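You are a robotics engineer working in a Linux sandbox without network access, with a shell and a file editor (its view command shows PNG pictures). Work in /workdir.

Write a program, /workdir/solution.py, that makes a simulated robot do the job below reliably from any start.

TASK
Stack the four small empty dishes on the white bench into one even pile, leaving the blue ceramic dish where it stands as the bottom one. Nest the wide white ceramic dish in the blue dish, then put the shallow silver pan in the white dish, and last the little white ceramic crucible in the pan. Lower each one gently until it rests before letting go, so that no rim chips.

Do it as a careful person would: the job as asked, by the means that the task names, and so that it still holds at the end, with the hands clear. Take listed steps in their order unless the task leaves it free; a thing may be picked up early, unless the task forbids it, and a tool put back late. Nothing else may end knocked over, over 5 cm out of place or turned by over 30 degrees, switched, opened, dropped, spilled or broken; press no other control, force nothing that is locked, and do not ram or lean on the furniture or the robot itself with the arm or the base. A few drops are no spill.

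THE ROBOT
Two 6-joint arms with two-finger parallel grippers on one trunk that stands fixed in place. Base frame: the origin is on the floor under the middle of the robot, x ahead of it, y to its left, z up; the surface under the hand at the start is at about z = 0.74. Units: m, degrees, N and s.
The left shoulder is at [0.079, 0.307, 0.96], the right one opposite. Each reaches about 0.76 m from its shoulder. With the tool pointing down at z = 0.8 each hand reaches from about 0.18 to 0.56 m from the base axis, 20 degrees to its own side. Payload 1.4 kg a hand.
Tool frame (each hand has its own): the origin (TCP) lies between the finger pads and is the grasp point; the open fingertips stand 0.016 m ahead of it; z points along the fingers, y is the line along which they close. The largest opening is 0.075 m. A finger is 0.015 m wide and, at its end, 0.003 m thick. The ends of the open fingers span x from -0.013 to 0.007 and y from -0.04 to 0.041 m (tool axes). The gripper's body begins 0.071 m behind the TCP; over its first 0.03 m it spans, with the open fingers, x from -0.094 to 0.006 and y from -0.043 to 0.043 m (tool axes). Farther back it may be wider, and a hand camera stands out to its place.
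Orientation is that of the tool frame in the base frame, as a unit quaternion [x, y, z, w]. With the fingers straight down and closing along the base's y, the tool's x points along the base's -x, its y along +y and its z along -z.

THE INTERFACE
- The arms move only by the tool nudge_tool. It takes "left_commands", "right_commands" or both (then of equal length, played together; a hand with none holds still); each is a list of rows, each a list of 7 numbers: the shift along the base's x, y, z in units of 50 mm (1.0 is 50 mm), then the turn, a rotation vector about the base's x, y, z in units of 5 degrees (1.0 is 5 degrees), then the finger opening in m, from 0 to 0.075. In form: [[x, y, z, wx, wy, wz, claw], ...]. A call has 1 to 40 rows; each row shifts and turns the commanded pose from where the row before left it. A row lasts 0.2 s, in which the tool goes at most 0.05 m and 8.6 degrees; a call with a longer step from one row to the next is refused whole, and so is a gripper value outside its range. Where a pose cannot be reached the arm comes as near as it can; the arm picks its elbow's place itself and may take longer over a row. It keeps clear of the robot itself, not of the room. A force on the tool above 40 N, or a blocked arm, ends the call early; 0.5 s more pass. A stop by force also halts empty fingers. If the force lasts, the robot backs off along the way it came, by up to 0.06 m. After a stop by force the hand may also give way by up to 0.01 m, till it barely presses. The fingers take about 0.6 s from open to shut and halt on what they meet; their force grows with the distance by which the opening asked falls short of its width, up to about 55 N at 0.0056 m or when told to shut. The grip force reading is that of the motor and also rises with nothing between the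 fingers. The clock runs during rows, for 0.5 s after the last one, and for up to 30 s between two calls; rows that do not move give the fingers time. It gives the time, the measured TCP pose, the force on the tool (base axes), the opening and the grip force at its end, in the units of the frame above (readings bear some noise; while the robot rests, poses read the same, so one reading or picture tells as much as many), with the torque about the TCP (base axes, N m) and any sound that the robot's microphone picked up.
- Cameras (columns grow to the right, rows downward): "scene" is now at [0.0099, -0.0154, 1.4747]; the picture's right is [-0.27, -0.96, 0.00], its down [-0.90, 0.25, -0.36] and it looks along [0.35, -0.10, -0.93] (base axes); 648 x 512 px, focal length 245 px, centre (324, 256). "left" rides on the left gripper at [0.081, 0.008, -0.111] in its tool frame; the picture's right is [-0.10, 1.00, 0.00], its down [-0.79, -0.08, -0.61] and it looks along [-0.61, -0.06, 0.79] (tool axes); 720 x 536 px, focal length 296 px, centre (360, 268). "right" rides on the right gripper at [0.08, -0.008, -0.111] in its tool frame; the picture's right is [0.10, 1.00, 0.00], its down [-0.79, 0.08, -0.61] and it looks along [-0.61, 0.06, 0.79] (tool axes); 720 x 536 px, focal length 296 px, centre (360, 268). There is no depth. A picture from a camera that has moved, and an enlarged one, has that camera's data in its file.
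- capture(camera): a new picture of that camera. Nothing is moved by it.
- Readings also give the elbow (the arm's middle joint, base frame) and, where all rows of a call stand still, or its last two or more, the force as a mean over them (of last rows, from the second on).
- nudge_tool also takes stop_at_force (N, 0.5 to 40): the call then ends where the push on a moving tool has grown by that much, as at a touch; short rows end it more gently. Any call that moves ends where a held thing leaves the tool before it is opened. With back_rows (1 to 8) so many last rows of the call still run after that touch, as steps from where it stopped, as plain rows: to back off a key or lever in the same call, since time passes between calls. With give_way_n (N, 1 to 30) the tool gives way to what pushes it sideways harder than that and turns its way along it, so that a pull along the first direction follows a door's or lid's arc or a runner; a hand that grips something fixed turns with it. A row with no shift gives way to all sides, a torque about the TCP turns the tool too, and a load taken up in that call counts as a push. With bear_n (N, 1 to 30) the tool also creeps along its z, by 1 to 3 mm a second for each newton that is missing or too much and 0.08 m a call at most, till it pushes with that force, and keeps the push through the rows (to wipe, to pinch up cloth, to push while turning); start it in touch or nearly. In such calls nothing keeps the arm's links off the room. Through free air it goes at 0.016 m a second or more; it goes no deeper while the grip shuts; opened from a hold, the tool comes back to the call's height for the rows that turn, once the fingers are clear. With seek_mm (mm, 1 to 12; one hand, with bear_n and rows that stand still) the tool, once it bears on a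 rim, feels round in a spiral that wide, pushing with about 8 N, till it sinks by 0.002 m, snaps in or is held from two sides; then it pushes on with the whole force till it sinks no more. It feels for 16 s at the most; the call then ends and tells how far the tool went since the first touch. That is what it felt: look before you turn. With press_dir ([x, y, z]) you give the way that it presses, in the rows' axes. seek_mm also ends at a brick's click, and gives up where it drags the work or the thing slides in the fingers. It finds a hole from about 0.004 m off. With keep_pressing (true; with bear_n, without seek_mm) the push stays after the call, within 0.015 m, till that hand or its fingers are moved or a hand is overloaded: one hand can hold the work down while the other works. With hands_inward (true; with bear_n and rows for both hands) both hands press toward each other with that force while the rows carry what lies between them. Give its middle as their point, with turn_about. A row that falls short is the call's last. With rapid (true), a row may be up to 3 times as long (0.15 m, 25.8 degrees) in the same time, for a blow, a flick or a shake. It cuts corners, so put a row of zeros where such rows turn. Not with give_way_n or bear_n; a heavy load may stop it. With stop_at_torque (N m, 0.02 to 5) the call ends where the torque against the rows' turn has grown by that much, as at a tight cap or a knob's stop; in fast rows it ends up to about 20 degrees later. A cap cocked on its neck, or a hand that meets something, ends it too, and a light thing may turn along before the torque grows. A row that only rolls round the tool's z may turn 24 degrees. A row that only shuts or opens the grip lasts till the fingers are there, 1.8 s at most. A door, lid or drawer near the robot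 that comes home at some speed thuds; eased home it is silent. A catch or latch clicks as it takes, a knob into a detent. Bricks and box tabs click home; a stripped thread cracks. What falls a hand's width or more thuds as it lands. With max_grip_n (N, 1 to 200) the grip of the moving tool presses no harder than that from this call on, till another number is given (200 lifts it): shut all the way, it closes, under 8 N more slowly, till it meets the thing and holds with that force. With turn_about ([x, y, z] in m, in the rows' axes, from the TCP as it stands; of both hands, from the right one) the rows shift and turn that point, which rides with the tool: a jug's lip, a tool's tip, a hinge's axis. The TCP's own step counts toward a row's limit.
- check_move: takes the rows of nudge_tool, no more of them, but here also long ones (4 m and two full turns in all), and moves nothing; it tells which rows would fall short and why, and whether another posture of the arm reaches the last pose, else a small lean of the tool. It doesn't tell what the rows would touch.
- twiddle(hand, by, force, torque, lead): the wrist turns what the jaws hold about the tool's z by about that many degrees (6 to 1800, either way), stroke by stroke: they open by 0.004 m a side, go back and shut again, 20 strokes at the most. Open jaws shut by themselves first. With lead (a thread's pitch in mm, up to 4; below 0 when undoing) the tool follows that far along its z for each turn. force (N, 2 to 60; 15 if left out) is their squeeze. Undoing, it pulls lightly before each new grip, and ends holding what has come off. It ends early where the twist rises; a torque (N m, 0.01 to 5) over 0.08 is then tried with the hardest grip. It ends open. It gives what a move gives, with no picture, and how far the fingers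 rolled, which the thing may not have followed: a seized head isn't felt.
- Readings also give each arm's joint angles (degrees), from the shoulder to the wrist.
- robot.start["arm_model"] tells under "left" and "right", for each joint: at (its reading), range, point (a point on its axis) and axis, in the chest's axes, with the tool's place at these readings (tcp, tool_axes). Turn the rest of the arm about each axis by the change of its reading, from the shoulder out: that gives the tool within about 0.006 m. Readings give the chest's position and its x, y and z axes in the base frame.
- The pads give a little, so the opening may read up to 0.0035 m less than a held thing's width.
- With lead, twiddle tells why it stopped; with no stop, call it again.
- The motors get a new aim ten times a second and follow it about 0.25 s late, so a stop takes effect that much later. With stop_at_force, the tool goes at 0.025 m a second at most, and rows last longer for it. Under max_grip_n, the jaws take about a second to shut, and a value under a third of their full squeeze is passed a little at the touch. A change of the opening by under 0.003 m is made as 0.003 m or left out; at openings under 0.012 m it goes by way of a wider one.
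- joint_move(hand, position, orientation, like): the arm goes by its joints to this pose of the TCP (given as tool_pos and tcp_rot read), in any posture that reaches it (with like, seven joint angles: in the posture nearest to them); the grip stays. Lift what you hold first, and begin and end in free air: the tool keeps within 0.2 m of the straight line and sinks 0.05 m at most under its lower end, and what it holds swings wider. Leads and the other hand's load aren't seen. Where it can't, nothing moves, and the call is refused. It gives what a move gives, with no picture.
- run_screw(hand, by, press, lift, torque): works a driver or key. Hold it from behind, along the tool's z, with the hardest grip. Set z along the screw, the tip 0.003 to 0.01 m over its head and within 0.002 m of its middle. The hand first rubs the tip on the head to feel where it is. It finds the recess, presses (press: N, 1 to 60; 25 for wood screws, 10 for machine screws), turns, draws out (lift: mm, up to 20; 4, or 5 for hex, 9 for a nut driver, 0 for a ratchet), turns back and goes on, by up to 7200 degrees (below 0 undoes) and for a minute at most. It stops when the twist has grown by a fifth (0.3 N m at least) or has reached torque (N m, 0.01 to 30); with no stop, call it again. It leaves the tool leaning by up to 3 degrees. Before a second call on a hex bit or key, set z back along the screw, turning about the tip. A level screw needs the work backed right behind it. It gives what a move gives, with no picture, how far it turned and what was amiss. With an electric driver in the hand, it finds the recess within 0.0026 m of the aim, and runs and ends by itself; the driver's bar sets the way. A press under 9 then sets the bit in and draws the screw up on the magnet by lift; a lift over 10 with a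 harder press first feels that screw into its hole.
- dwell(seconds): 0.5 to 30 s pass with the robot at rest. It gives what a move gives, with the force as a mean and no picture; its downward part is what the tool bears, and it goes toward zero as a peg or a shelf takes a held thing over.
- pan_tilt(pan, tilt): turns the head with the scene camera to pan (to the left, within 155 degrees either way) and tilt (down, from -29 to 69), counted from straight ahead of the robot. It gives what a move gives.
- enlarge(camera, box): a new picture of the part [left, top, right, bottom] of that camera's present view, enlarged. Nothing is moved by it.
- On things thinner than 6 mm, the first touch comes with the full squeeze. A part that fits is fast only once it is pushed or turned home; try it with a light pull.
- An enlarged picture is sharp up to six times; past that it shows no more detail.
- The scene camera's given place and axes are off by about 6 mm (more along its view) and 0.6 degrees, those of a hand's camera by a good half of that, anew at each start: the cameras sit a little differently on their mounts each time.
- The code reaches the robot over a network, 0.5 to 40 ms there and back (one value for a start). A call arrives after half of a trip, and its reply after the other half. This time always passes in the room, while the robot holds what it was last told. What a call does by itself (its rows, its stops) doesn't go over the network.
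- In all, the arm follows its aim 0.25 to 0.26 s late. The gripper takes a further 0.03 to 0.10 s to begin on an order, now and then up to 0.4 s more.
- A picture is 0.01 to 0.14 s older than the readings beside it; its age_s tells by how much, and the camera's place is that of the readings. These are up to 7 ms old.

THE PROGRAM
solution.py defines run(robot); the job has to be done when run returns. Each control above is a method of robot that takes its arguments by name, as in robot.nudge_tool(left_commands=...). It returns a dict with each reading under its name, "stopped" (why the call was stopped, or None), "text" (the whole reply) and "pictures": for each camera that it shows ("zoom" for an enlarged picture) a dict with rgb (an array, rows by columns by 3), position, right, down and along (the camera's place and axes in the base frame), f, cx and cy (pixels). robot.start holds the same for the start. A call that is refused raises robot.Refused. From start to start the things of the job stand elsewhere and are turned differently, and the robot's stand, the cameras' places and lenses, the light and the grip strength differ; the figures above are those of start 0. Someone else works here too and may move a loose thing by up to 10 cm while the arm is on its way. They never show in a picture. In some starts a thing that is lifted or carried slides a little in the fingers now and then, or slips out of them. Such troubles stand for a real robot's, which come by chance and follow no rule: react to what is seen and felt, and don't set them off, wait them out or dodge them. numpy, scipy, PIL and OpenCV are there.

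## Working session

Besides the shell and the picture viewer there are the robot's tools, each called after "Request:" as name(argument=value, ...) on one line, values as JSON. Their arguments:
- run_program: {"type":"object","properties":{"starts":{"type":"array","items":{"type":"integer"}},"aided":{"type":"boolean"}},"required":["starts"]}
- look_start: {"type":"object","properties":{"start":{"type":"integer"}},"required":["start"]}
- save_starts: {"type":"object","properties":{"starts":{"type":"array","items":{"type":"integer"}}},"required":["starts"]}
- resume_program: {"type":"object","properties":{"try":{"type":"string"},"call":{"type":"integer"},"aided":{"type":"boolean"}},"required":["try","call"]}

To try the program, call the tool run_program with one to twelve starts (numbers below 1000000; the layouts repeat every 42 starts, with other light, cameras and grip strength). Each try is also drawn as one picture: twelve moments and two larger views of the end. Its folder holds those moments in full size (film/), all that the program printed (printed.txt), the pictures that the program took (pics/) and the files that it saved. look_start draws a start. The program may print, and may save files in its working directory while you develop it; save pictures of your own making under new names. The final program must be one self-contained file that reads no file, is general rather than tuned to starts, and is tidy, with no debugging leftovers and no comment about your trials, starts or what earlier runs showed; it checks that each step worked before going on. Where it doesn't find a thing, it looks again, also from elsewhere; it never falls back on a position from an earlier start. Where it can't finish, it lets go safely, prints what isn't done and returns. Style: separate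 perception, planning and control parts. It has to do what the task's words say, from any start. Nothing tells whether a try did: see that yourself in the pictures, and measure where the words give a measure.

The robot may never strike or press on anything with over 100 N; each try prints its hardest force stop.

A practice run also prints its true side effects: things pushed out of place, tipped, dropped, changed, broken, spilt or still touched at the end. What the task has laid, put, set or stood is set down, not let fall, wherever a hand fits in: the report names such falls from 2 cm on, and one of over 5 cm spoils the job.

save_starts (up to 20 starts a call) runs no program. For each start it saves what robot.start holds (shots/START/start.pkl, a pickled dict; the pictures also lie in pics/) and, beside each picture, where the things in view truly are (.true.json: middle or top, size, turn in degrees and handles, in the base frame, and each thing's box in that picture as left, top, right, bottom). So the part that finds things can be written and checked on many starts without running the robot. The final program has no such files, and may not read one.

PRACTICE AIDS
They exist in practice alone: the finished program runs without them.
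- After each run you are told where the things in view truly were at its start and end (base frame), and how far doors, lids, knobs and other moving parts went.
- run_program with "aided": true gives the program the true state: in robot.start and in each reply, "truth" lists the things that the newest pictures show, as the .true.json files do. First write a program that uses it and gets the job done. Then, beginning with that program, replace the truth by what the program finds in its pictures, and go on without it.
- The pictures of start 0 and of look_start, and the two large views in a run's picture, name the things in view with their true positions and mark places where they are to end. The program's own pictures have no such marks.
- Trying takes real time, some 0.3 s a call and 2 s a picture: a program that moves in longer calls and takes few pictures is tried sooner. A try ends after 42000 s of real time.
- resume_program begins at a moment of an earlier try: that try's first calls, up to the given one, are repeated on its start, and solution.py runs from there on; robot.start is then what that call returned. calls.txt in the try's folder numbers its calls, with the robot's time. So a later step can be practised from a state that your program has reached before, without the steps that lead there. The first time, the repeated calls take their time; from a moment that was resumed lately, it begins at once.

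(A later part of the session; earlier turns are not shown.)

Request:
run_program(starts=[1036,1037,1038,1039,1040,1041,1042,1043,1044,1045,1046,1047])

```text
start 1036: the program ran to its end; ended at 290 s after 182 calls; force stops 0; side effects: none; picture: runs/049_start1036/film.png
truly, at the start (base frame, m): etching dish middle [0.517, 0.011, 0.755], turned 53.0 degrees; rinsing dish middle [0.505, -0.168, 0.76], turned 97.0 degrees; weighing pan middle [0.57, -0.322, 0.748], turned 25.0 degrees; crucible middle [0.52, 0.167, 0.76], turned -88.0 degrees; lower grip lever middle [0.642, -0.231, 0.872], turned to 0.0 degrees (shut 0.0, open 55.0); upper left grip jaw middle [0.688, -0.314, 0.995], slid to 0.0 (shut 0.0, open 0.003); upper right grip jaw middle [0.688, -0.345, 0.995], slid to 0.0 (shut 0.0, open 0.003); upper grip lever middle [0.642, -0.428, 0.922], turned to 0.0 degrees (shut 0.0, open 55.0); lower left grip jaw middle [0.688, -0.314, 0.859], slid to 0.0 (shut 0.0, open 0.003); lower right grip jaw middle [0.688, -0.345, 0.859], slid to 0.0 (shut 0.0, open 0.003); crosshead middle [0.692, -0.335, 1.219], slid to -0.0 (shut 0.0, open 0.28)
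truly, at the end (base frame, m): etching dish middle [0.506, -0.168, 0.782], turned 31.0 degrees; rinsing dish middle [0.506, -0.168, 0.76], turned 97.0 degrees; weighing pan middle [0.509, -0.167, 0.778], turned 45.0 degrees; crucible middle [0.506, -0.166, 0.795], turned -112.0 degrees
truly, parts that move: lower grip lever turns from 0 (shut) to 55 (open) degrees: 0 at the start, 0 to 0 on the way, 0 at the end; upper left grip jaw slides from 0 (shut) to 3 (open) mm: 0 at the start, 0 to 0 on the way, 0 at the end; upper right grip jaw slides from 0 (shut) to 3 (open) mm: 0 at the start, 0 to 0 on the way, 0 at the end; upper grip lever turns from 0 (shut) to 55 (open) degrees: 0 at the start, 0 to 0 on the way, 0 at the end; lower left grip jaw slides from 0 (shut) to 3 (open) mm: 0 at the start, 0 to 0 on the way, 0 at the end; lower right grip jaw slides from 0 (shut) to 3 (open) mm: 0 at the start, 0 to 0 on the way, 0 at the end; crosshead slides from 0 (shut) to 280 (open) mm: -0 at the start, -0 to -0 on the way, -0 at the end; belt tension lever turns from 0 (shut) to 40 (open) degrees: -0 at the start, -0 to -0 on the way, -0 at the end
The four dishes are in one even pile.

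start 1037: the program ran to its end; ended at 375 s after 219 calls; force stops 0; side effects: none; picture: runs/049_start1037/film.png
truly, at the start (base frame, m): etching dish middle [0.573, 0.271, 0.755], turned 21.0 degrees; rinsing dish middle [0.604, 0.059, 0.76], turned 90.0 degrees; weighing pan middle [0.496, -0.088, 0.748], turned -22.0 degrees; crucible middle [0.517, 0.464, 0.76], turned -119.0 degrees
truly, at the end (base frame, m): etching dish middle [0.604, 0.06, 0.778], turned -14.0 degrees; rinsing dish middle [0.604, 0.06, 0.76], turned 90.0 degrees; weighing pan middle [0.603, 0.06, 0.775], turned -3.0 degrees; crucible middle [0.605, 0.06, 0.791], turned -127.0 degrees
truly, parts that move: sanding disc turns from 0 (shut) to 360 (open) degrees: 0 at the start, 0 to 0 on the way, 0 at the end; belt sander power switch turns from 0 (shut) to 24 (open) degrees: -0 at the start, -0 to -0 on the way, -0 at the end; belt tension lever turns from 0 (shut) to 40 (open) degrees: -0 at the start, -0 to -0 on the way, -0 at the end; lower grip lever turns from 0 (shut) to 55 (open) degrees: 0 at the start, 0 to 0 on the way, 0 at the end; lower left grip jaw slides from 0 (shut) to 3 (open) mm: 0 at the start, 0 to 0 on the way, 0 at the end; upper left grip jaw slides from 0 (shut) to 3 (open) mm: 0 at the start, 0 to 0 on the way, 0 at the end; lower right grip jaw slides from 0 (shut) to 3 (open) mm: 0 at the start, 0 to 0 on the way, 0 at the end; upper grip lever turns from 0 (shut) to 55 (open) degrees: 0 at the start, 0 to 0 on the way, 0 at the end
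Looking again: the pan does not show anywhere.
Looking again: the pan is not where it was.
The four dishes are in one even pile.

start 1038: the program ran to its end; ended at 209 s after 140 calls; force stops 0; side effects: none; picture: runs/049_start1038/film.png
truly, at the start (base frame, m): etching dish middle [0.477, -0.152, 0.755], turned -83.0 degrees; rinsing dish middle [0.576, -0.341, 0.76], turned -148.0 degrees; weighing pan middle [0.564, -0.515, 0.748], turned -149.0 degrees; crucible middle [0.458, -0.034, 0.76], turned 4.0 degrees; upper grip lever middle [0.692, -0.478, 0.922], turned to 0.0 degrees (shut 0.0, open 55.0); lower grip lever middle [0.692, -0.281, 0.872], turned to 0.0 degrees (shut 0.0, open 55.0); upper right grip jaw middle [0.738, -0.395, 0.995], slid to 0.0 (shut 0.0, open 0.003); upper left grip jaw middle [0.738, -0.364, 0.995], slid to 0.0 (shut 0.0, open 0.003)
truly, at the end (base frame, m): etching dish middle [0.576, -0.341, 0.779], turned -95.0 degrees; rinsing dish middle [0.576, -0.341, 0.76], turned -148.0 degrees; weighing pan middle [0.578, -0.341, 0.775], turned -147.0 degrees; crucible middle [0.577, -0.342, 0.792], turned 4.0 degrees
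truly, parts that move: upper grip lever turns from 0 (shut) to 55 (open) degrees: 0 at the start, 0 to 0 on the way, 0 at the end; lower grip lever turns from 0 (shut) to 55 (open) degrees: 0 at the start, 0 to 0 on the way, 0 at the end; upper right grip jaw slides from 0 (shut) to 3 (open) mm: 0 at the start, 0 to 0 on the way, 0 at the end; upper left grip jaw slides from 0 (shut) to 3 (open) mm: 0 at the start, 0 to 0 on the way, 0 at the end; lower left grip jaw slides from 0 (shut) to 3 (open) mm: 0 at the start, 0 to 0 on the way, 0 at the end; lower right grip jaw slides from 0 (shut) to 3 (open) mm: 0 at the start, 0 to 0 on the way, 0 at the end; crosshead slides from 0 (shut) to 280 (open) mm: -0 at the start, -0 to -0 on the way, -0 at the end; test speed dial turns from 0 (shut) to 240 (open) degrees: 120 at the start, 120 to 120 on the way, 120 at the end
The four dishes are in one even pile.

start 1039: the program ran to its end; ended at 242 s after 167 calls; force stops 0; side effects: none; picture: runs/049_start1039/film.png
truly, at the start (base frame, m): etching dish middle [0.585, -0.001, 0.755], turned 165.0 degrees; rinsing dish middle [0.535, -0.329, 0.76], turned 109.0 degrees; weighing pan middle [0.551, -0.605, 0.748], turned 145.0 degrees; crucible middle [0.459, -0.012, 0.76], turned -128.0 degrees; sanding disc middle [0.735, 0.395, 0.965], turned to 0.0 degrees (shut 0.0, open 360.0)
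truly, at the end (base frame, m): etching dish middle [0.534, -0.329, 0.779], turned 132.0 degrees; rinsing dish middle [0.534, -0.329, 0.76], turned 109.0 degrees; weighing pan middle [0.536, -0.329, 0.775], turned 178.0 degrees; crucible middle [0.534, -0.328, 0.792], turned -141.0 degrees
truly, parts that move: sanding disc turns from 0 (shut) to 360 (open) degrees: 0 at the start, 0 to 0 on the way, 0 at the end; lower grip lever turns from 0 (shut) to 55 (open) degrees: 0 at the start, 0 to 0 on the way, 0 at the end; lower left grip jaw slides from 0 (shut) to 3 (open) mm: 0 at the start, 0 to 0 on the way, 0 at the end; lower right grip jaw slides from 0 (shut) to 3 (open) mm: 0 at the start, 0 to 0 on the way, 0 at the end; upper left grip jaw slides from 0 (shut) to 3 (open) mm: 0 at the start, 0 to 0 on the way, 0 at the end; upper grip lever turns from 0 (shut) to 55 (open) degrees: 0 at the start, 0 to 0 on the way, 0 at the end; upper right grip jaw slides from 0 (shut) to 3 (open) mm: 0 at the start, 0 to 0 on the way, 0 at the end; belt tension lever turns from 0 (shut) to 40 (open) degrees: -0 at the start, -0 to -0 on the way, -0 at the end
The four dishes are in one even pile.

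start 1040: the program ran to its end; ended at 214 s after 147 calls; force stops 0; side effects: none; picture: runs/049_start1040/film.png
truly, at the start (base frame, m): etching dish middle [0.509, -0.046, 0.755], turned -26.0 degrees; rinsing dish middle [0.549, -0.225, 0.76], turned -117.0 degrees; weighing pan middle [0.503, -0.416, 0.748], turned 82.0 degrees; crucible middle [0.511, 0.112, 0.76], turned 165.0 degrees; upper grip lever middle [0.642, -0.378, 0.922], turned to 0.0 degrees (shut 0.0, open 55.0); lower grip lever middle [0.642, -0.181, 0.872], turned to 0.0 degrees (shut 0.0, open 55.0); sanding disc middle [0.685, 0.495, 0.965], turned to 0.0 degrees (shut 0.0, open 360.0); upper left grip jaw middle [0.688, -0.264, 0.995], slid to 0.0 (shut 0.0, open 0.003); upper right grip jaw middle [0.688, -0.295, 0.995], slid to 0.0 (shut 0.0, open 0.003); lower left grip jaw middle [0.688, -0.264, 0.859], slid to 0.0 (shut 0.0, open 0.003); lower right grip jaw middle [0.688, -0.295, 0.859], slid to 0.0 (shut 0.0, open 0.003); belt tension lever middle [0.742, 0.305, 0.944], turned to -0.0 degrees (shut 0.0, open 40.0)
truly, at the end (base frame, m): etching dish middle [0.549, -0.225, 0.782], turned -28.0 degrees; rinsing dish middle [0.549, -0.225, 0.76], turned -117.0 degrees; weighing pan middle [0.55, -0.223, 0.778], turned 96.0 degrees; crucible middle [0.548, -0.224, 0.795], turned 140.0 degrees; crosshead down button middle [0.562, -0.693, 0.998], slid to -0.0 (shut 0.0, open 0.004); crosshead up button middle [0.562, -0.693, 1.04], slid to -0.0 (shut 0.0, open 0.004); tensile test button middle [0.562, -0.693, 0.945], slid to -0.0 (shut 0.0, open 0.004)
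truly, parts that move: upper grip lever turns from 0 (shut) to 55 (open) degrees: 0 at the start, 0 to 0 on the way, 0 at the end; lower grip lever turns from 0 (shut) to 55 (open) degrees: 0 at the start, 0 to 0 on the way, 0 at the end; sanding disc turns from 0 (shut) to 360 (open) degrees: 0 at the start, 0 to 0 on the way, 0 at the end; upper left grip jaw slides from 0 (shut) to 3 (open) mm: 0 at the start, 0 to 0 on the way, 0 at the end; upper right grip jaw slides from 0 (shut) to 3 (open) mm: 0 at the start, 0 to 0 on the way, 0 at the end; lower left grip jaw slides from 0 (shut) to 3 (open) mm: 0 at the start, 0 to 0 on the way, 0 at the end; lower right grip jaw slides from 0 (shut) to 3 (open) mm: 0 at the start, 0 to 0 on the way, 0 at the end; belt tension lever turns from 0 (shut) to 40 (open) degrees: -0 at the start, -0 to -0 on the way, -0 at the end
The four dishes are in one even pile.

start 1041: the program ran to its end; ended at 242 s after 158 calls; force stops 0; side effects: none; picture: runs/049_start1041/film.png
truly, at the start (base frame, m): etching dish middle [0.517, 0.278, 0.755], turned -22.0 degrees; rinsing dish middle [0.56, 0.053, 0.76], turned 11.0 degrees; weighing pan middle [0.434, -0.214, 0.748], turned 158.0 degrees; crucible middle [0.461, 0.477, 0.76], turned -131.0 degrees; lower grip lever middle [0.642, -0.231, 0.872], turned to 0.0 degrees (shut 0.0, open 55.0)
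truly, at the end (base frame, m): etching dish middle [0.56, 0.054, 0.781], turned -59.0 degrees; rinsing dish middle [0.559, 0.054, 0.76], turned 13.0 degrees; weighing pan middle [0.561, 0.053, 0.777], turned -178.0 degrees; crucible middle [0.56, 0.054, 0.793], turned -151.0 degrees; upper grip lever middle [0.642, -0.428, 0.922], turned to 0.0 degrees (shut 0.0, open 55.0)
truly, parts that move: lower grip lever turns from 0 (shut) to 55 (open) degrees: 0 at the start, 0 to 0 on the way, 0 at the end; upper grip lever turns from 0 (shut) to 55 (open) degrees: 0 at the start, 0 to 0 on the way, 0 at the end; sanding disc turns from 0 (shut) to 360 (open) degrees: 0 at the start, 0 to 0 on the way, 0 at the end; belt sander power switch turns from 0 (shut) to 24 (open) degrees: -0 at the start, -0 to -0 on the way, -0 at the end; belt tension lever turns from 0 (shut) to 40 (open) degrees: -0 at the start, -0 to -0 on the way, -0 at the end; lower left grip jaw slides from 0 (shut) to 3 (open) mm: 0 at the start, 0 to 0 on the way, 0 at the end; lower right grip jaw slides from 0 (shut) to 3 (open) mm: 0 at the start, 0 to 0 on the way, 0 at the end; upper left grip jaw slides from 0 (shut) to 3 (open) mm: 0 at the start, 0 to 0 on the way, 0 at the end
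The four dishes are in one even pile.

start 1042: the program ran to its end; ended at 266 s after 169 calls; force stops 0; side effects: none; picture: runs/049_start1042/film.png
truly, at the start (base frame, m): etching dish middle [0.507, 0.366, 0.755], turned -100.0 degrees; rinsing dish middle [0.5, 0.151, 0.76], turned 50.0 degrees; weighing pan middle [0.49, -0.199, 0.748], turned -32.0 degrees; crucible middle [0.491, 0.506, 0.76], turned 86.0 degrees
truly, at the end (base frame, m): etching dish middle [0.5, 0.151, 0.782], turned -122.0 degrees; rinsing dish middle [0.5, 0.151, 0.76], turned 50.0 degrees; weighing pan middle [0.501, 0.152, 0.778], turned 25.0 degrees; crucible middle [0.498, 0.151, 0.794], turned 86.0 degrees
truly, parts that move: belt tension lever turns from 0 (shut) to 40 (open) degrees: -0 at the start, -0 to -0 on the way, -0 at the end; belt sander power switch turns from 0 (shut) to 24 (open) degrees: -0 at the start, -0 to -0 on the way, -0 at the end; sanding disc turns from 0 (shut) to 360 (open) degrees: 0 at the start, 0 to 0 on the way, 0 at the end; lower grip lever turns from 0 (shut) to 55 (open) degrees: 0 at the start, 0 to 0 on the way, 0 at the end; upper grip lever turns from 0 (shut) to 55 (open) degrees: 0 at the start, 0 to 0 on the way, 0 at the end; lower right grip jaw slides from 0 (shut) to 3 (open) mm: 0 at the start, 0 to 0 on the way, 0 at the end; lower left grip jaw slides from 0 (shut) to 3 (open) mm: 0 at the start, 0 to 0 on the way, 0 at the end; upper right grip jaw slides from 0 (shut) to 3 (open) mm: 0 at the start, 0 to 0 on the way, 0 at the end
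Looking again: a pose is out of reach of the right arm.
The four dishes are in one even pile.

start 1043: the program ran to its end; ended at 231 s after 158 calls; force stops 0; side effects: none; picture: runs/049_start1043/film.png
truly, at the start (base frame, m): etching dish middle [0.503, 0.17, 0.755], turned -21.0 degrees; rinsing dish middle [0.491, -0.046, 0.76], turned 18.0 degrees; weighing pan middle [0.492, -0.275, 0.748], turned -102.0 degrees; crucible middle [0.537, 0.308, 0.76], turned 88.0 degrees; lower grip lever middle [0.692, -0.281, 0.872], turned to 0.0 degrees (shut 0.0, open 55.0)
truly, at the end (base frame, m): etching dish middle [0.493, -0.046, 0.781], turned -40.0 degrees; rinsing dish middle [0.492, -0.046, 0.76], turned 18.0 degrees; weighing pan middle [0.494, -0.047, 0.777], turned -91.0 degrees; crucible middle [0.494, -0.047, 0.794], turned 87.0 degrees
truly, parts that move: lower grip lever turns from 0 (shut) to 55 (open) degrees: 0 at the start, 0 to 0 on the way, 0 at the end; sanding disc turns from 0 (shut) to 360 (open) degrees: 0 at the start, 0 to 0 on the way, 0 at the end; belt sander power switch turns from 0 (shut) to 24 (open) degrees: -0 at the start, -0 to -0 on the way, -0 at the end; belt tension lever turns from 0 (shut) to 40 (open) degrees: -0 at the start, -0 to -0 on the way, -0 at the end; lower left grip jaw slides from 0 (shut) to 3 (open) mm: 0 at the start, 0 to 0 on the way, 0 at the end; upper grip lever turns from 0 (shut) to 55 (open) degrees: 0 at the start, 0 to 0 on the way, 0 at the end; lower right grip jaw slides from 0 (shut) to 3 (open) mm: 0 at the start, 0 to 0 on the way, 0 at the end; upper right grip jaw slides from 0 (shut) to 3 (open) mm: 0 at the start, 0 to 0 on the way, 0 at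 the end
The four dishes are in one even pile.

start 1044: the program ran to its end; ended at 239 s after 155 calls; force stops 0; side effects: none; picture: runs/049_start1044/film.png
truly, at the start (base frame, m): etching dish middle [0.433, 0.168, 0.755], turned 93.0 degrees; rinsing dish middle [0.54, -0.001, 0.76], turned -111.0 degrees; weighing pan middle [0.453, -0.293, 0.748], turned 89.0 degrees; crucible middle [0.459, 0.276, 0.76], turned 13.0 degrees; lower grip lever middle [0.642, -0.281, 0.872], turned to 0.0 degrees (shut 0.0, open 55.0); sanding disc middle [0.685, 0.395, 0.965], turned to 0.0 degrees (shut 0.0, open 360.0); upper left grip jaw middle [0.688, -0.364, 0.995], slid to 0.0 (shut 0.0, open 0.003)
truly, at the end (base frame, m): etching dish middle [0.541, -0.001, 0.779], turned 66.0 degrees; rinsing dish middle [0.54, -0.001, 0.76], turned -112.0 degrees; weighing pan middle [0.541, 0.0, 0.775], turned 106.0 degrees; crucible middle [0.538, 0.001, 0.792], turned -11.0 degrees; upper grip lever middle [0.642, -0.478, 0.922], turned to 0.0 degrees (shut 0.0, open 55.0)
truly, parts that move: lower grip lever turns from 0 (shut) to 55 (open) degrees: 0 at the start, 0 to 0 on the way, 0 at the end; sanding disc turns from 0 (shut) to 360 (open) degrees: 0 at the start, 0 to 0 on the way, 0 at the end; upper left grip jaw slides from 0 (shut) to 3 (open) mm: 0 at the start, 0 to 0 on the way, 0 at the end; belt sander power switch turns from 0 (shut) to 24 (open) degrees: -0 at the start, -0 to -0 on the way, -0 at the end; belt tension lever turns from 0 (shut) to 40 (open) degrees: -0 at the start, -0 to -0 on the way, -0 at the end; lower left grip jaw slides from 0 (shut) to 3 (open) mm: 0 at the start, 0 to 0 on the way, 0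 at the end; upper grip lever turns from 0 (shut) to 55 (open) degrees: 0 at the start, 0 to 0 on the way, 0 at the end; lower right grip jaw slides from 0 (shut) to 3 (open) mm: 0 at the start, 0 to 0 on the way, 0 at the end
Looking again: the pan is not where it was.
The four dishes are in one even pile.

start 1045: the program ran to its end; ended at 265 s after 171 calls; force stops 0; side effects: none; picture: runs/049_start1045/film.png
truly, at the start (base frame, m): etching dish middle [0.554, 0.008, 0.755], turned 84.0 degrees; rinsing dish middle [0.549, -0.154, 0.76], turned -164.0 degrees; weighing pan middle [0.564, -0.318, 0.748], turned 79.0 degrees; crucible middle [0.433, 0.316, 0.76], turned 148.0 degrees; lower grip lever middle [0.642, -0.281, 0.872], turned to 0.0 degrees (shut 0.0, open 55.0); sanding disc middle [0.685, 0.395, 0.965], turned to 0.0 degrees (shut 0.0, open 360.0); upper left grip jaw middle [0.688, -0.364, 0.995], slid to 0.0 (shut 0.0, open 0.003)
truly, at the end (base frame, m): etching dish middle [0.547, -0.155, 0.78], turned 62.0 degrees; rinsing dish middle [0.547, -0.155, 0.76], turned -165.0 degrees; weighing pan middle [0.55, -0.155, 0.776], turned 92.0 degrees; crucible middle [0.547, -0.154, 0.793], turned 122.0 degrees
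truly, parts that move: lower grip lever turns from 0 (shut) to 55 (open) degrees: 0 at the start, 0 to 0 on the way, 0 at the end; sanding disc turns from 0 (shut) to 360 (open) degrees: 0 at the start, 0 to 0 on the way, 0 at the end; upper left grip jaw slides from 0 (shut) to 3 (open) mm: 0 at the start, 0 to 0 on the way, 0 at the end; upper grip lever turns from 0 (shut) to 55 (open) degrees: 0 at the start, 0 to 0 on the way, 0 at the end; lower left grip jaw slides from 0 (shut) to 3 (open) mm: 0 at the start, 0 to 0 on the way, 0 at the end; lower right grip jaw slides from 0 (shut) to 3 (open) mm: 0 at the start, 0 to 0 on the way, 0 at the end; upper right grip jaw slides from 0 (shut) to 3 (open) mm: 0 at the start, 0 to 0 on the way, 0 at the end; belt tension lever turns from 0 (shut) to 40 (open) degrees: -0 at the start, -0 to -0 on the way, -0 at the end
The four dishes are in one even pile.

start 1046: the program ran to its end; ended at 295 s after 188 calls; force stops 0; side effects: none; picture: runs/049_start1046/film.png
truly, at the start (base frame, m): etching dish middle [0.447, 0.017, 0.755], turned -39.0 degrees; rinsing dish middle [0.559, -0.194, 0.76], turned -176.0 degrees; weighing pan middle [0.508, -0.353, 0.748], turned 46.0 degrees; crucible middle [0.584, 0.239, 0.76], turned 175.0 degrees; lower grip lever middle [0.642, -0.231, 0.872], turned to 0.0 degrees (shut 0.0, open 55.0); upper grip lever middle [0.642, -0.428, 0.922], turned to 0.0 degrees (shut 0.0, open 55.0); upper left grip jaw middle [0.688, -0.314, 0.995], slid to 0.0 (shut 0.0, open 0.003); upper right grip jaw middle [0.688, -0.345, 0.995], slid to 0.0 (shut 0.0, open 0.003); sanding disc middle [0.685, 0.445, 0.965], turned to 0.0 degrees (shut 0.0, open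 360.0); lower left grip jaw middle [0.688, -0.314, 0.859], slid to 0.0 (shut 0.0, open 0.003); lower right grip jaw middle [0.688, -0.345, 0.859], slid to 0.0 (shut 0.0, open 0.003)
truly, at the end (base frame, m): etching dish middle [0.559, -0.194, 0.78], turned -53.0 degrees; rinsing dish middle [0.559, -0.194, 0.76], turned -177.0 degrees; weighing pan middle [0.559, -0.193, 0.776], turned 81.0 degrees; crucible middle [0.562, -0.193, 0.793], turned -175.0 degrees; upper grip lever middle [0.642, -0.428, 0.922], turned to 0.0 degrees (shut 0.0, open 55.0)
truly, parts that move: lower grip lever turns from 0 (shut) to 55 (open) degrees: 0 at the start, 0 to 0 on the way, 0 at the end; upper grip lever turns from 0 (shut) to 55 (open) degrees: 0 at the start, 0 to 0 on the way, 0 at the end; upper left grip jaw slides from 0 (shut) to 3 (open) mm: 0 at the start, 0 to 0 on the way, 0 at the end; upper right grip jaw slides from 0 (shut) to 3 (open) mm: 0 at the start, 0 to 0 on the way, 0 at the end; sanding disc turns from 0 (shut) to 360 (open) degrees: 0 at the start, 0 to 0 on the way, 0 at the end; lower left grip jaw slides from 0 (shut) to 3 (open) mm: 0 at the start, 0 to 0 on the way, 0 at the end; lower right grip jaw slides from 0 (shut) to 3 (open) mm: 0 at the start, 0 to 0 on the way, 0 at the end; test speed dial turns from 0 (shut) to 240 (open) degrees: 120 at the start, 120 to 120 on the way, 120 at the end
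Looking again: the pan is not where it was.
The four dishes are in one even pile.

start 1047: the program ran to its end; ended at 281 s after 179 calls; force stops 0; side effects: none; picture: runs/049_start1047/film.png
truly, at the start (base frame, m): etching dish middle [0.441, 0.01, 0.755], turned -63.0 degrees; rinsing dish middle [0.442, -0.234, 0.76], turned 110.0 degrees; weighing pan middle [0.58, -0.485, 0.748], turned 139.0 degrees; crucible middle [0.589, 0.086, 0.76], turned 51.0 degrees; sanding disc middle [0.685, 0.395, 0.965], turned to 0.0 degrees (shut 0.0, open 360.0); lower grip lever middle [0.642, -0.281, 0.872], turned to 0.0 degrees (shut 0.0, open 55.0); upper grip lever middle [0.642, -0.478, 0.922], turned to 0.0 degrees (shut 0.0, open 55.0); upper left grip jaw middle [0.688, -0.364, 0.995], slid to 0.0 (shut 0.0, open 0.003); upper right grip jaw middle [0.688, -0.395, 0.995], slid to 0.0 (shut 0.0, open 0.003); belt sander power switch middle [0.72, 0.395, 0.799], turned to -0.0 degrees (shut 0.0, open 24.0)
truly, at the end (base frame, m): etching dish middle [0.443, -0.234, 0.78], turned -74.0 degrees; rinsing dish middle [0.443, -0.234, 0.76], turned 110.0 degrees; weighing pan middle [0.446, -0.234, 0.776], turned -176.0 degrees; crucible middle [0.441, -0.234, 0.792], turned 28.0 degrees; upper grip lever middle [0.642, -0.478, 0.922], turned to 0.0 degrees (shut 0.0, open 55.0)
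truly, parts that move: sanding disc turns from 0 (shut) to 360 (open) degrees: 0 at the start, 0 to 0 on the way, 0 at the end; lower grip lever turns from 0 (shut) to 55 (open) degrees: 0 at the start, 0 to 0 on the way, 0 at the end; upper grip lever turns from 0 (shut) to 55 (open) degrees: 0 at the start, 0 to 0 on the way, 0 at the end; upper left grip jaw slides from 0 (shut) to 3 (open) mm: 0 at the start, 0 to 0 on the way, 0 at the end; upper right grip jaw slides from 0 (shut) to 3 (open) mm: 0 at the start, 0 to 0 on the way, 0 at the end; belt sander power switch turns from 0 (shut) to 24 (open) degrees: -0 at the start, -0 to -0 on the way, -0 at the end; lower left grip jaw slides from 0 (shut) to 3 (open) mm: 0 at the start, 0 to 0 on the way, 0 at the end; lower right grip jaw slides from 0 (shut) to 3 (open) mm: 0 at the start, 0 to 0 on the way, 0 at the end
The four dishes are in one even pile.
```

View /workdir/runs/049_start1036/film.png

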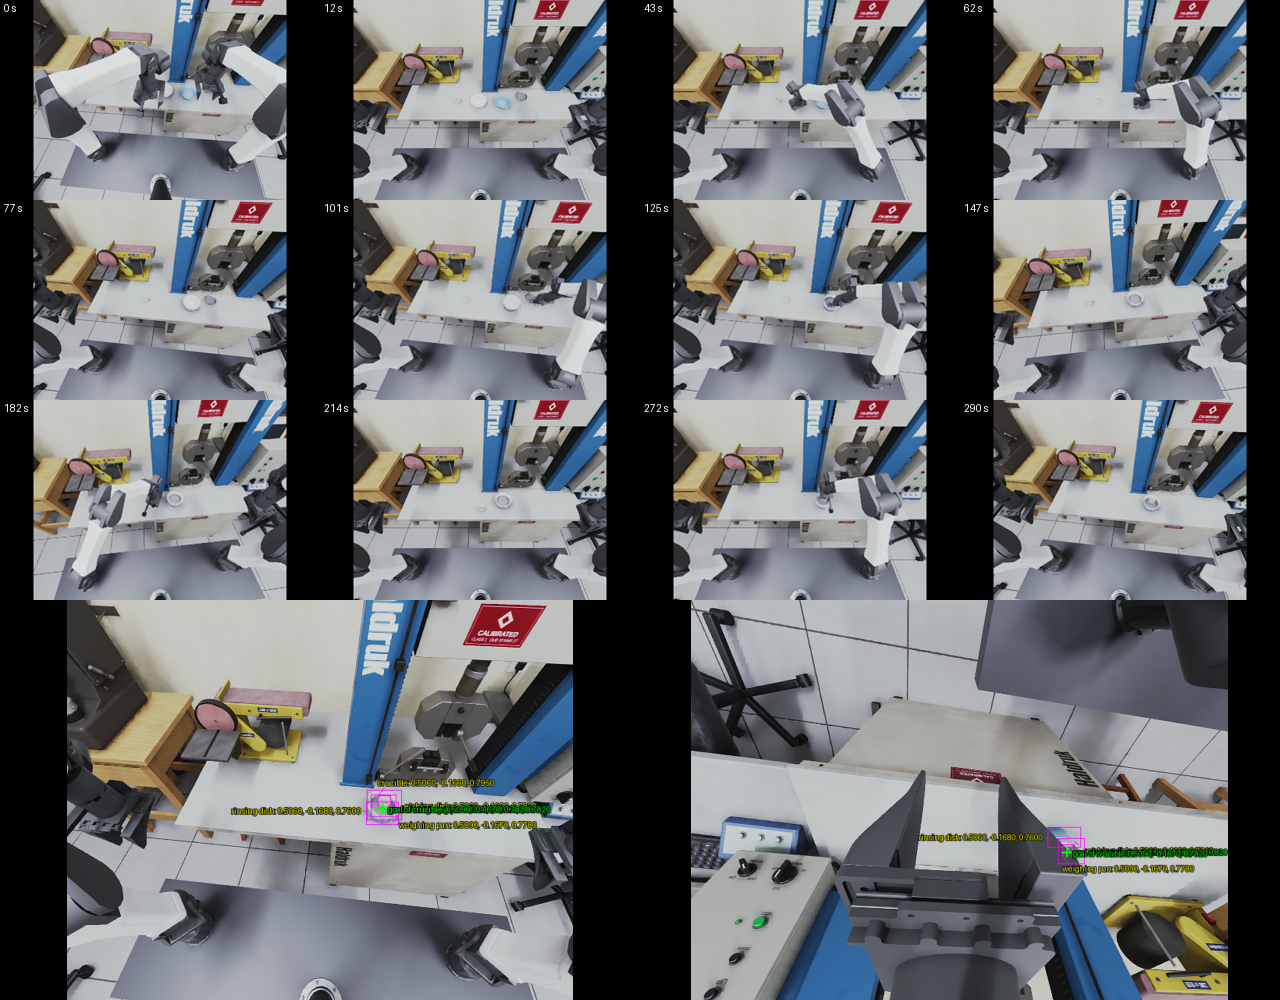

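```bash
cd /workdir && ls runs/049_start1036 runs/049_start1036/film; for d in runs/049_start10*; do echo $d; cat $d/printed.txt; done; sed -n 520,1000p solution.py
```

```text
runs/049_start1036:
calls.txt
film
film.png
pics
printed.txt
solution.py

runs/049_start1036/film:
00_0s.png
01_12s.png
02_43s.png
03_62s.png
04_77s.png
05_101s.png
06_125s.png
07_147s.png
08_182s.png
09_214s.png
10_272s.png
11_290s.png
runs/049_start1036
The four dishes are in one even pile.
runs/049_start1037
Looking again: the pan does not show anywhere.
Looking again: the pan is not where it was.
The four dishes are in one even pile.
runs/049_start1038
The four dishes are in one even pile.
runs/049_start1039
The four dishes are in one even pile.
runs/049_start1040
The four dishes are in one even pile.
runs/049_start1041
The four dishes are in one even pile.
runs/049_start1042
Looking again: a pose is out of reach of the right arm.
The four dishes are in one even pile.
runs/049_start1043
The four dishes are in one even pile.
runs/049_start1044
Looking again: the pan is not where it was.
The four dishes are in one even pile.
runs/049_start1045
The four dishes are in one even pile.
runs/049_start1046
Looking again: the pan is not where it was.
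The four dishes are in one even pile.
runs/049_start1047
The four dishes are in one even pile.
    fit = refine(view, dish, lean=0.01, drift=0.0015)
    near = locate(view, dish, 0.012, lean=0.02)
    fit = near if near.score > fit.score + 0.03 else fit
    if not fit.sure() and (far := locate(view, dish, 0.035)).sure() and far.score > fit.score + 0.1:
        return far
    return fit


def recheck(view, dish, others=()):
    """A held dish as it was, unless the picture shows that it has slid in the fingers."""
    fit, score = locate(view, dish, 0.015, others, lean=0.2), agreement(view, dish, others)
    return fit if fit.score > score + 0.07 else replace(dish, score=score)


def refind(view, dish, closing):
    """A dish that has been lifted or carried; one that is held whole may have swung into line with the fingers."""
    swings = [turn_by(angle * closing) for angle in np.radians([0] if dish.shape.flare else [0, -15])]
    return best(locate(view, replace(dish, axis=swing @ dish.axis), 0.015, lean=0.2) for swing in swings)


def find_fingertips(view, place, turn, opening):
    """The lines of sight to both fingertips in tool axes, or None unless both stand out clearly."""
    grey, zoom, tips = cv2.GaussianBlur(view.rgb.mean(2), (0, 0), 0.8), 3, []
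    for side in (-1, 1):
        tip = place + turn @ (TIP + [0, side * (opening + TIP_GAP) / 2, 0])
        mm = view.scale(tip) * 1e-3 * zoom
        size = int(30 * mm / zoom)
        centre = view.project(tip) + [0, 3 * mm / zoom]
        patch = cv2.resize(cv2.getRectSubPix(grey, (size, size), tuple(centre)), None, fx=zoom, fy=zoom)
        dark, light = np.percentile(patch[-size:], 8), np.median(patch[:size])
        labels, _ = ndimage.label(patch < dark + 0.3 * (light - dark))
        rows, columns = np.nonzero(labels == np.bincount(labels[-size:].ravel(), minlength=2)[1:].argmax() + 1)
        if light < 1.5 * dark or not len(rows) or rows.min() == 0:
            return None
        top = rows.min()
        narrow, wide = (np.sum(rows == top + int(below * mm)) / mm for below in (2, 6))
        if not (2.0 < narrow < 5.5 and 4.0 < wide < 10.5):
            return None
        spot = np.array([columns[rows < top + 1.5 * mm].mean(), top])
        tips.append(centre + (spot - (size * zoom - 1) / 2) / zoom)
    return view.rays(np.array(tips)) @ turn


def eye_from_fingertips(sightings):
    """Where the hand camera sits in tool axes, from (opening, lines of sight) pairs; None if they disagree."""
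    rows, values = [[0, 0, 0, 0.1]], [0.1 * TIP_GAP]
    for opening, rays in sightings:
        for side, ray in zip((-1, 1), rays):
            for normal in across(unit(ray)):
                rows.append([*normal, -side * normal[1] / 2])
                values.append(normal @ (TIP + [0, side * opening / 2, 0]))
    solution = np.linalg.lstsq(rows, values, rcond=None)[0]
    return solution[:3] if np.abs(np.array(rows) @ solution - values).max() < 0.0005 else None




def bench_grid(step, height=BENCH):
    """Points over the part of the bench that the arms can reach, as rows (x) by columns (y)."""
    xs, ys = np.meshgrid(np.arange(0.26, 0.78, step), np.arange(-0.8, 0.8, step), indexing='ij')
    return np.stack([xs, ys, np.full_like(xs, height)], -1)


def ring_peaks(view, shape, keep=4, step=0.0015):
    """The places on the whole bench where the picture shows most of a rim of this size."""
    plane = bench_grid(step, BENCH + shape.height)
    plane = plane[:, view.shows(view.project(plane)).any(0)]
    colours, shown = view.colours(plane), view.shows(view.project(plane))
    total = np.zeros(shown.shape, np.float32)
    for edge in shape.edges[:2]:
        slope_x, slope_y = np.gradient(cv2.GaussianBlur(colours @ np.float32(edge.tint), (0, 0), 0.7))
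        for x, y, _ in spokes(UP, 40):
            votes = np.float32(squash(-2.5 * (slope_x * x + slope_y * y)) * shown)
            inward = np.float32([[1, 0, -y * edge.radius / step], [0, 1, -x * edge.radius / step]])
            total += edge.weight * cv2.warpAffine(votes, inward, votes.shape[::-1])
    peaks = np.argwhere(total == ndimage.maximum_filter(total, 9))
    return [Dish(shape, plane[tuple(peak)], UP) for peak in peaks[np.argsort(-total[tuple(peaks.T)])[:keep]]]


def colour_of_bench(view):
    grid = bench_grid(0.004)
    middle = (np.abs(grid[..., 0] - 0.48) < 0.06) & (np.abs(grid[..., 1]) < 0.4) & view.shows(view.project(grid))
    return np.median(view.colours(grid)[middle], 0)


def tone(view, points, bench_colour):
    """The median colour at these points, as a share of the bench's."""
    return np.median(view.colours(points.reshape(1, -1, 3))[0], 0) / bench_colour


def wall_is_blue(view, dish, bench_colour, outside):
    """Whether the near wall is blue on its outside, or else the far wall on its inside."""
    shape, radial = dish.shape, spokes(dish.axis, 72)
    radial = radial[np.argsort(radial @ (dish.centre - view.eye) * (1 if outside else -1))[:18]]
    shares = np.array([0.55, 0.65, 0.75] if outside else [0.25, 0.35, 0.45])[:, None, None]
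    wall = dish.centre + radial * (shape.radius + (shape.foot - shape.radius) * shares)
    red, _, blue = tone(view, wall - dish.axis * shape.height * shares, bench_colour)
    return blue > 1.1 * red


def has_its_colour(view, dish, bench_colour):
    shape = dish.shape
    rings = np.concatenate([spokes(dish.axis, 24) * share for share in (0.3, 0.6, 0.85)])
    colour = tone(view, dish.centre + shape.radius * rings, bench_colour)
    if shape in (BLUE, WHITE) and wall_is_blue(view, dish, bench_colour, False) != (shape is BLUE):
        return False
    return shape.shade[0] < colour.mean() < shape.shade[1] and (shape is BLUE or colour.max() < 1.3 * colour.min())


def levelled(view):
    """The view of a hand, turned so that the plainest wide dish in it stands flat."""
    fits = (refine(view, peak) for shape in (BLUE, WHITE, NEST, PAN) for peak in ring_peaks(view, shape, keep=2))
    dish = best(fit for fit in fits if fit.sure() and not fit.leans())
    if dish:
        view.axes = view.axes @ turn_onto(dish.axis, UP).T
    return view


def sanding_tables(view, bench_colour):
    """The sander's table, if it shows: it juts out over the bench from under a pink disc in a black guard."""
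    grid, ring = bench_grid(0.004, BENCH + 0.213)[50:], spokes(heading(0), 24)
    inner, outer, guard = (view.colours(grid[:, :, None] + radius * ring[ring[:, 2] > -0.3]) / bench_colour
                           for radius in (0.04, 0.064, 0.08))
    red, green, blue = np.moveaxis(np.concatenate([inner, outer], 2), -1, 0)
    pink = np.clip((red - green - np.abs(green - blue)) / 0.1, 0, 1).mean(2)
    score = ndimage.gaussian_filter(pink - guard.mean((2, 3)), 1)
    disc = grid.reshape(-1, 3)[score.argmax()]
    return [Block(disc + [-0.152, -0.082, -0.05], disc + [0.1, 0.082, -0.02])] if score.max() > 0.25 else []


class Survey:
    """What the cameras show: the even part of the pile, the loose dishes, the open bench and the fixtures.

    A fallen dish can hide the pile, so the pile may be given as it stood before the fall.
    """
    STEP = 0.002

    def __init__(self, wide, close_ups, hand_views=(), pile=()):
        self.wide, self.close_ups, self.hand_views = wide, close_ups, list(map(levelled, hand_views))
        self.grid, self.bench_colour = bench_grid(self.STEP), colour_of_bench(wide)
        self.pile, self.loose = list(pile), {}
        if pile:
            self.pile_view = self._close_up(pile[0].centre)
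        else:
            blue, self.pile_view = self._blue()
            self.pile.append(blue)
        for shape in PILE[len(self.pile):]:
            self._add(shape, after_fall=bool(pile))
        self.room = self._open_bench()
        self.back = self._back_line()
        self.blocks = sanding_tables(wide, self.bench_colour)

    def dishes(self, but=None):
        return [dish for dish in (*self.pile, *self.loose.values()) if dish.shape is not but]

    def over_pile(self, dish):
        return apart(dish.centre, self.pile[0].centre) < BLUE.radius

    def _close_up(self, point):
        return min(self.close_ups, key=lambda view: abs(view.project(point)[0] - view.rgb.shape[1] / 2))

    def _bench_in(self, view):
        return colour_of_bench(view) if view in self.hand_views else self.bench_colour

    def _on_bench(self, shape, views):
        """The best fit of a dish that stands on the bench, or None; a hand's view counts for less from afar."""
        found = []
        for view in views:
            by_hand = view in self.hand_views
            for peak in ring_peaks(view, shape):
                dish = refine(view, peak, self.dishes(), lean=0.1 if by_hand else 0.02)
                if dish.score > shape.sure + 0.03 * by_hand and has_its_colour(view, dish, self._bench_in(view)):
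                    centre = view.at_height(dish.centre, BENCH + shape.height)
                    doubt = 0.3 * (apart(centre, view.eye) - 0.2) if by_hand else 0.0
                    found.append(replace(standing(shape, centre), score=dish.score - doubt))
        return best(fit for fit in found if all(other.distance(fit.sole()) > shape.foot / 2 for other in self.dishes()))

    def _in_pile(self, shape):
        """The fit of a dish in the top of the pile, or None."""
        seat, view = self.pile[-1].seat_for(shape), self.pile_view
        if shape is WHITE and wall_is_blue(view, self.pile[0], self._bench_in(view), False):
            return None
        dish = locate(view, seat, 0.012 if shape is PAN else 0.024, self.pile[1:], lean=0.05)
        if not (dish.sure() and has_its_colour(view, dish, self._bench_in(view))):
            return None
        return replace(dish, centre=view.at_height(dish.centre, seat.centre[2]))

    def _askew(self, shape):
        """The fit of a dish that lies on the pile or leans against it, as high as it must be to rest so; or None."""
        top, view = self.pile[-1], self.pile_view
        dish = best(fit for fit in askew_fits(view, shape, top) if has_its_colour(view, fit, self.bench_colour))
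        if not (dish and dish.score > shape.sure + 0.04 and (dish.leans() or self.over_pile(dish))):
            return None
        dip = shape.foot * np.sin(dish.tilt())
        lowest = max(top.centre[2] - 1.4 * dip, top.sole()[2]) if self.over_pile(dish) else BENCH
        return replace(dish, centre=view.at_height(dish.centre, lowest + dip + shape.height * dish.axis[2]))

    def _blue_under(self, white, view):
        """The blue dish, if its wall shows under the white dish; else None."""
        blue = replace(standing(BLUE, view.at_height(white.centre, BENCH + NEST.height)), score=white.score)
        return blue if wall_is_blue(view, blue, self._bench_in(view), True) else None

    def _blue(self):
        """The blue dish, bare or with the white one in it, and the view that shows it best."""
        blue = self._on_bench(BLUE, self.close_ups)
        if not blue and (white := self._on_bench(WHITE, self.close_ups)):
            blue = self._blue_under(white, self._close_up(white.centre))
        if blue:
            return blue, self._close_up(blue.centre)
        views = {}
        for view in self.hand_views:
            nest = self._on_bench(NEST, [view])
            views[self._on_bench(BLUE, [view]) or nest and self._blue_under(nest, view)] = view
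        if not (blue := best(views)):
            raise Unseen('the blue dish is not in sight')
        return blue, views[blue]

    def _add(self, shape, after_fall):
        """Find a dish and count it as loose or as part of the pile.

        A white dish that has fallen can be wedged at a slant too small to see, so it is set down anew.
        A pan that has fallen into the white dish need only be slid to the middle.
        """
        is_next, top = shape is PILE[len(self.pile)], self.pile[-1]
        fallen = after_fall and is_next and shape.flare
        nested = self._in_pile(shape) if is_next else None
        dish = best([nested, self._on_bench(shape, self.close_ups + self.hand_views)])
        askew = self._askew(shape) if fallen else None
        if askew and (not dish or askew.score > dish.score + (0.05 if dish is nested else -0.02)):
            dish = askew
        if not dish:
            return
        if fallen and shape is PAN and apart(dish.centre, top.centre) < 0.036:
            self.pile.append(replace(top.seat_for(PAN), axis=dish.axis if dish.leans() else UP))
        elif not fallen and dish is nested and self._is_even(dish):
            self.pile.append(replace(dish, axis=UP))
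        else:
            self.loose[shape] = dish

    def _is_even(self, dish):
        return dish.tilt() < 1.5 * dish.shape.askew and apart(dish.centre, self.pile[:2][-1].centre) < 0.012

    def _open_bench(self):
        """For each cell of the grid, how far it is from the bench's edges and from fixtures."""
        plain = np.zeros(self.grid.shape[:2], bool)
        for view in self.close_ups:
            logs = np.log(view.colours(self.grid) + 10)
            steep = [np.abs(ndimage.gaussian_filter(logs.mean(-1), blur, order=order))
                     for blur, order in (((0.8, 4), (1, 0)), ((4, 0.8), (0, 1)))]
            like_bench = np.abs(logs - np.log(self.bench_colour + 10)).max(-1) < 0.5
            plain |= view.shows(view.project(self.grid)) & like_bench & (np.maximum(*steep) < 0.022)
        for dish in self.dishes():
            plain |= dish.hides(self.wide.eye, self.grid.reshape(-1, 3), 0.012).reshape(plain.shape)
        plain |= ndimage.binary_fill_holes(plain)
        room = ndimage.distance_transform_edt(np.pad(plain, 1))[1:-1, 1:-1] * self.STEP
        labels, _ = ndimage.label(room > 0.02)
        return room * (labels > 0) * np.isin(labels, [labels[self._cell(dish.centre)] for dish in self.dishes()])

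    def _back_line(self):
        """For each column of the grid, where fixtures begin; notches from shadows and bays behind dishes left out."""
        back = np.where(self.room.any(0), ((self.grid[..., 0] + 0.012) * (self.room > 0)).max(0), 1.0)
        return ndimage.grey_opening(ndimage.grey_closing(back, int(0.08 / self.STEP)), int(0.16 / self.STEP))

    def room_at(self, points):
        return self.room[self._cell(points)]

    def fixture_gap(self, points):
        """How far the nearest of these points stays from what stands behind the open bench or hangs over it."""
        before_back = self.back[self._cell(points)[1]] - points[:, 0]
        return np.min([before_back, *(block.distance(points) for block in self.blocks)])

    def _cell(self, points):
        cells = np.rint((points - self.grid[0, 0])[..., :2] / self.STEP).astype(int)
        return tuple(np.clip(cells, 0, np.array(self.grid.shape[:2]) - 1).T)

    def free_spots(self, radius, but=None):
        """Points of the bench with this much clear bench all round, and how much they have."""
        spots = self.grid[::12, ::12].reshape(-1, 3)
        room = np.min([self.room_at(spots), *(dish.distance(spots) for dish in self.dishes(but))], 0)
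        return spots[room > radius], room[room > radius]


# ------------------------------------------------------------------ planning

HOVER = 0.07    # height over a grip pose from which a dish is first looked at
CLEAR = 0.025   # room under a dish that is carried over the bench
SKIM = 0.02     # room under a dish that is carried over another one
AZIMUTHS = np.radians(np.arange(-108, 109, 12))


class Kinematics:
    """The geometry of an arm, from the robot's own model."""

    def __init__(self, model, chest):
        self.real = [k for k, axis in enumerate(model['axis']) if np.linalg.norm(axis) > 0.5]
        self.rest = np.radians(model['at'])[self.real]
        self.low, self.high = np.radians(model['range'])[self.real].T
        self.pivots = np.array(model['point'])[self.real] + chest
        self.axes = np.array([unit(model['axis'][k]) for k in self.real])
        self.place = np.array(model['tcp']) + chest
        self.turn = Rotation.from_matrix(np.array(model['tool_axes']).T).as_matrix()

    def forward(self, angles):
        """The tool's place and turn, and the Jacobian."""
        turn, shift, pivots, axes = np.eye(3), np.zeros(3), [], []
        for pivot, axis, angle in zip(self.pivots, self.axes, angles - self.rest):
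            pivots.append(turn @ pivot + shift)
            axes.append(turn @ axis)
            turn = turn @ turn_by(axis * angle)
            shift = pivots[-1] - turn @ pivot
        place = turn @ self.place + shift
        return place, turn @ self.turn, np.r_[np.cross(axes, place - np.array(pivots)).T, np.array(axes).T]

    def solve(self, place, turn, angles):
        """The joint angles for a pose, found from the given ones on; None if it is out of reach."""
        weights = np.array([1, 1, 1, 0.2, 0.2, 0.2])
        for _ in range(25):
            now, turned, jacobian = self.forward(angles)
            miss, jacobian = weights * np.r_[place - now, turn_vector(turn @ turned.T)], weights[:, None] * jacobian
            if np.linalg.norm(miss) < 2e-4:
                return angles
            step = jacobian.T @ np.linalg.solve(jacobian @ jacobian.T + 1e-4 * np.eye(6), miss)
            angles = np.clip(angles + step * min(1, 0.6 / np.abs(step).max()), self.low + 0.02, self.high - 0.02)
        return None

    def slack(self, poses):
        """The least angle by which a joint stays off its limit over these poses; -1 if one is out of reach."""
        angles, least = self.rest, np.inf
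        for place, turn in poses:
            angles = self.solve(place, turn, angles)
            if angles is None:
                return -1
            least = min(least, (angles - self.low).min(), (self.high - angles).min())
        return least

    def route(self, angles, poses, step):
        """Joint angles along straight lines through the poses; None if a part is out of reach."""
        path = []
        for place, turn in poses:
            start, turned, _ = self.forward(angles)
            twist = turn_vector(turn @ turned.T)
            count = int(np.ceil(max(np.linalg.norm(place - start) / step, np.linalg.norm(twist) / (4 * step), 1)))
            for share in np.arange(1, count + 1) / count:
                angles = self.solve(start + share * (place - start), turn_by(share * twist) @ turned, angles)
                if angles is None:
                    return None
                path.append(angles)
        return path

    def gate(self, place):
        """A place in free air between the shoulder and this one, by way of which the hand comes and goes."""
        out = unit((place - self.pivots[0]) * [1, 1, 0])
        return self.pivots[0] * [1, 1, 0] + 0.3 * out + (BENCH + 0.19) * UP


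def frame(axis, toward):
    side = unit(np.cross(axis, toward))
    return np.c_[np.cross(side, axis), side, axis]


@dataclass(frozen=True, eq=False)
class Grip:
    """A dish in tool axes, and the direction in tool axes that the hand comes along, seen from above."""
    dish: Dish
    outward: np.ndarray
    merit: float = 1.0

    def pose(self, dish, azimuth):
        """The tool pose that makes the gripped dish coincide with this one."""
        turn = frame(dish.axis, heading(azimuth)) @ frame(self.dish.axis, self.outward).T
        return dish.centre - turn @ self.dish.centre, turn

    def raised(self, height, place, turn):
        """The pose that is higher by so much; a hand that holds its dish whole draws back along its fingers."""
        way = UP if self.dish.shape.flare else turn[:, 2] / turn[2, 2]
        return place + height * way, turn

    def azimuth(self, turn):
        x, y, _ = turn @ self.outward
        return np.arctan2(y, x)


@cache
def grips_for(shape):
    """Wide dishes are pinched by the near wall, with the camera to either side.

    The crucible is taken whole; a hand that leans more reaches farther, but sees less of it.
    """
    grips = []
    if shape.flare:
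        sin, cos = np.sin(shape.flare), np.cos(shape.flare)
        for side in (1, -1):
            outward, up = np.array([0, side * cos, sin]), np.array([0, side * sin, -cos])
            wall = TIP_MID - [0, 0, shape.grip_depth]
            grips.append(Grip(Dish(shape, wall + (shape.radius - shape.wall / 2) * outward, up), outward))
    else:
        for lean, merit in zip(np.radians([18, 28, 38]), (1.0, 0.9, 0.6)):
            outward, up = np.array([-np.cos(lean), 0, np.sin(lean)]), np.array([-np.sin(lean), 0, -np.cos(lean)])
            grips.append(Grip(Dish(shape, TIP + shape.grip_depth * up, up), outward, merit))
    return grips


def stance(body, grip, dish, survey):
    """The merit and the azimuth of the best way to have this grip on the dish; no merit if there is none."""
    hand = hand_points(dish.shape.open_to)
    others = [other for other in survey.dishes(but=dish.shape)
              if dish.leans() or apart(other.centre, dish.centre) > 0.04]
    choice = 0.0, None
    for azimuth in AZIMUTHS:
        place, turn = grip.pose(dish, azimuth)
        poses = [grip.raised(height, place, turn) for height in (0, CLEAR, HOVER)]
        points = place + hand @ turn.T
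        clear = min([0.03, *(other.distance(points).min() for other in others)])
        if clear < 0.003 or points[:, 2].min() < BENCH - 0.002:
            continue
        slack = body.slack([poses[0], poses[-1], (place + 0.06 * UP + 0.015 * heading(azimuth), turn)])
        gap = min(0.02, *(survey.fixture_gap(at + hand @ turn.T) for at, _ in poses))
        ahead = 1 - 0.3 * azimuth ** 2 if abs(azimuth) < np.radians(61) else 0.2
        merit = np.clip(slack / np.radians(40), 0, 1) ** 1.5 * ahead * clear / 0.03 * np.exp((gap - 0.02) / 0.01)
        if slack > np.radians(5) and merit > choice[0]:
            choice = merit, azimuth
    return choice


@dataclass(frozen=True, eq=False)
class Transfer:
    """One hand's part: take the dish from one azimuth and set it down at the goal from another."""
    merit: float
    side: str
    grip: Grip
    dish: Dish
    take_from: float
    goal: Dish
    put_from: float
    base: Dish = None  # the dish of the pile that the goal is measured from; None on the bench


def transfers(bodies, dish, goal, survey):
    """All the ways in which one hand can take the dish to the goal."""
    found = []
    for side, body in bodies.items():
        for grip in grips_for(dish.shape):
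            take, take_from = stance(body, grip, dish, survey)
            put, put_from = stance(body, grip, goal, survey) if take else (0, None)
            if put:
                found.append(Transfer(grip.merit * take * put, side, grip, dish, take_from, goal, put_from))
    return found


def plan_transfer(bodies, survey, shape, mishaps):
    """The next transfer of a dish: into the pile, or to where the other hand can take it on much better.

    The mishaps are transfers that have gone wrong; their hand counts for less, and more so with the same grip.
    """
    def rated(way):
        shares = [0.65 if failed.grip is way.grip else 0.85 for failed in mishaps
                  if failed.side == way.side and failed.dish.shape is shape]
        return replace(way, merit=way.merit * np.prod(shares))

    def best_of(start, end):
        return max(map(rated, transfers(bodies, start, end, survey)), key=lambda way: way.merit, default=None)

    dish = survey.loose[shape]
    base = survey.pile[0] if shape is WHITE else replace(survey.pile[1], shape=NEST)
    goal = survey.pile[-1].seat_for(shape)
    direct = best_of(dish, goal)
    to_beat = 2 * direct.merit if direct else 0.0
    if to_beat < 0.6:
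        spots, room = survey.free_spots(shape.radius + 0.03, but=shape)
        stretch = np.max([apart(spots, body.pivots[0]) for body in bodies.values()], 0)
        for spot in spots[np.argsort(stretch - np.minimum(room, shape.radius + 0.06))[:6]]:
            halt = standing(shape, spot)
            first = best_of(dish, halt)
            second = first and best_of(halt, goal)
            if second and first.merit * second.merit > to_beat:
                return first
    if not direct:
        raise Trouble(f'no hand can take the {shape.name} to the pile')
    return replace(direct, base=base)
```

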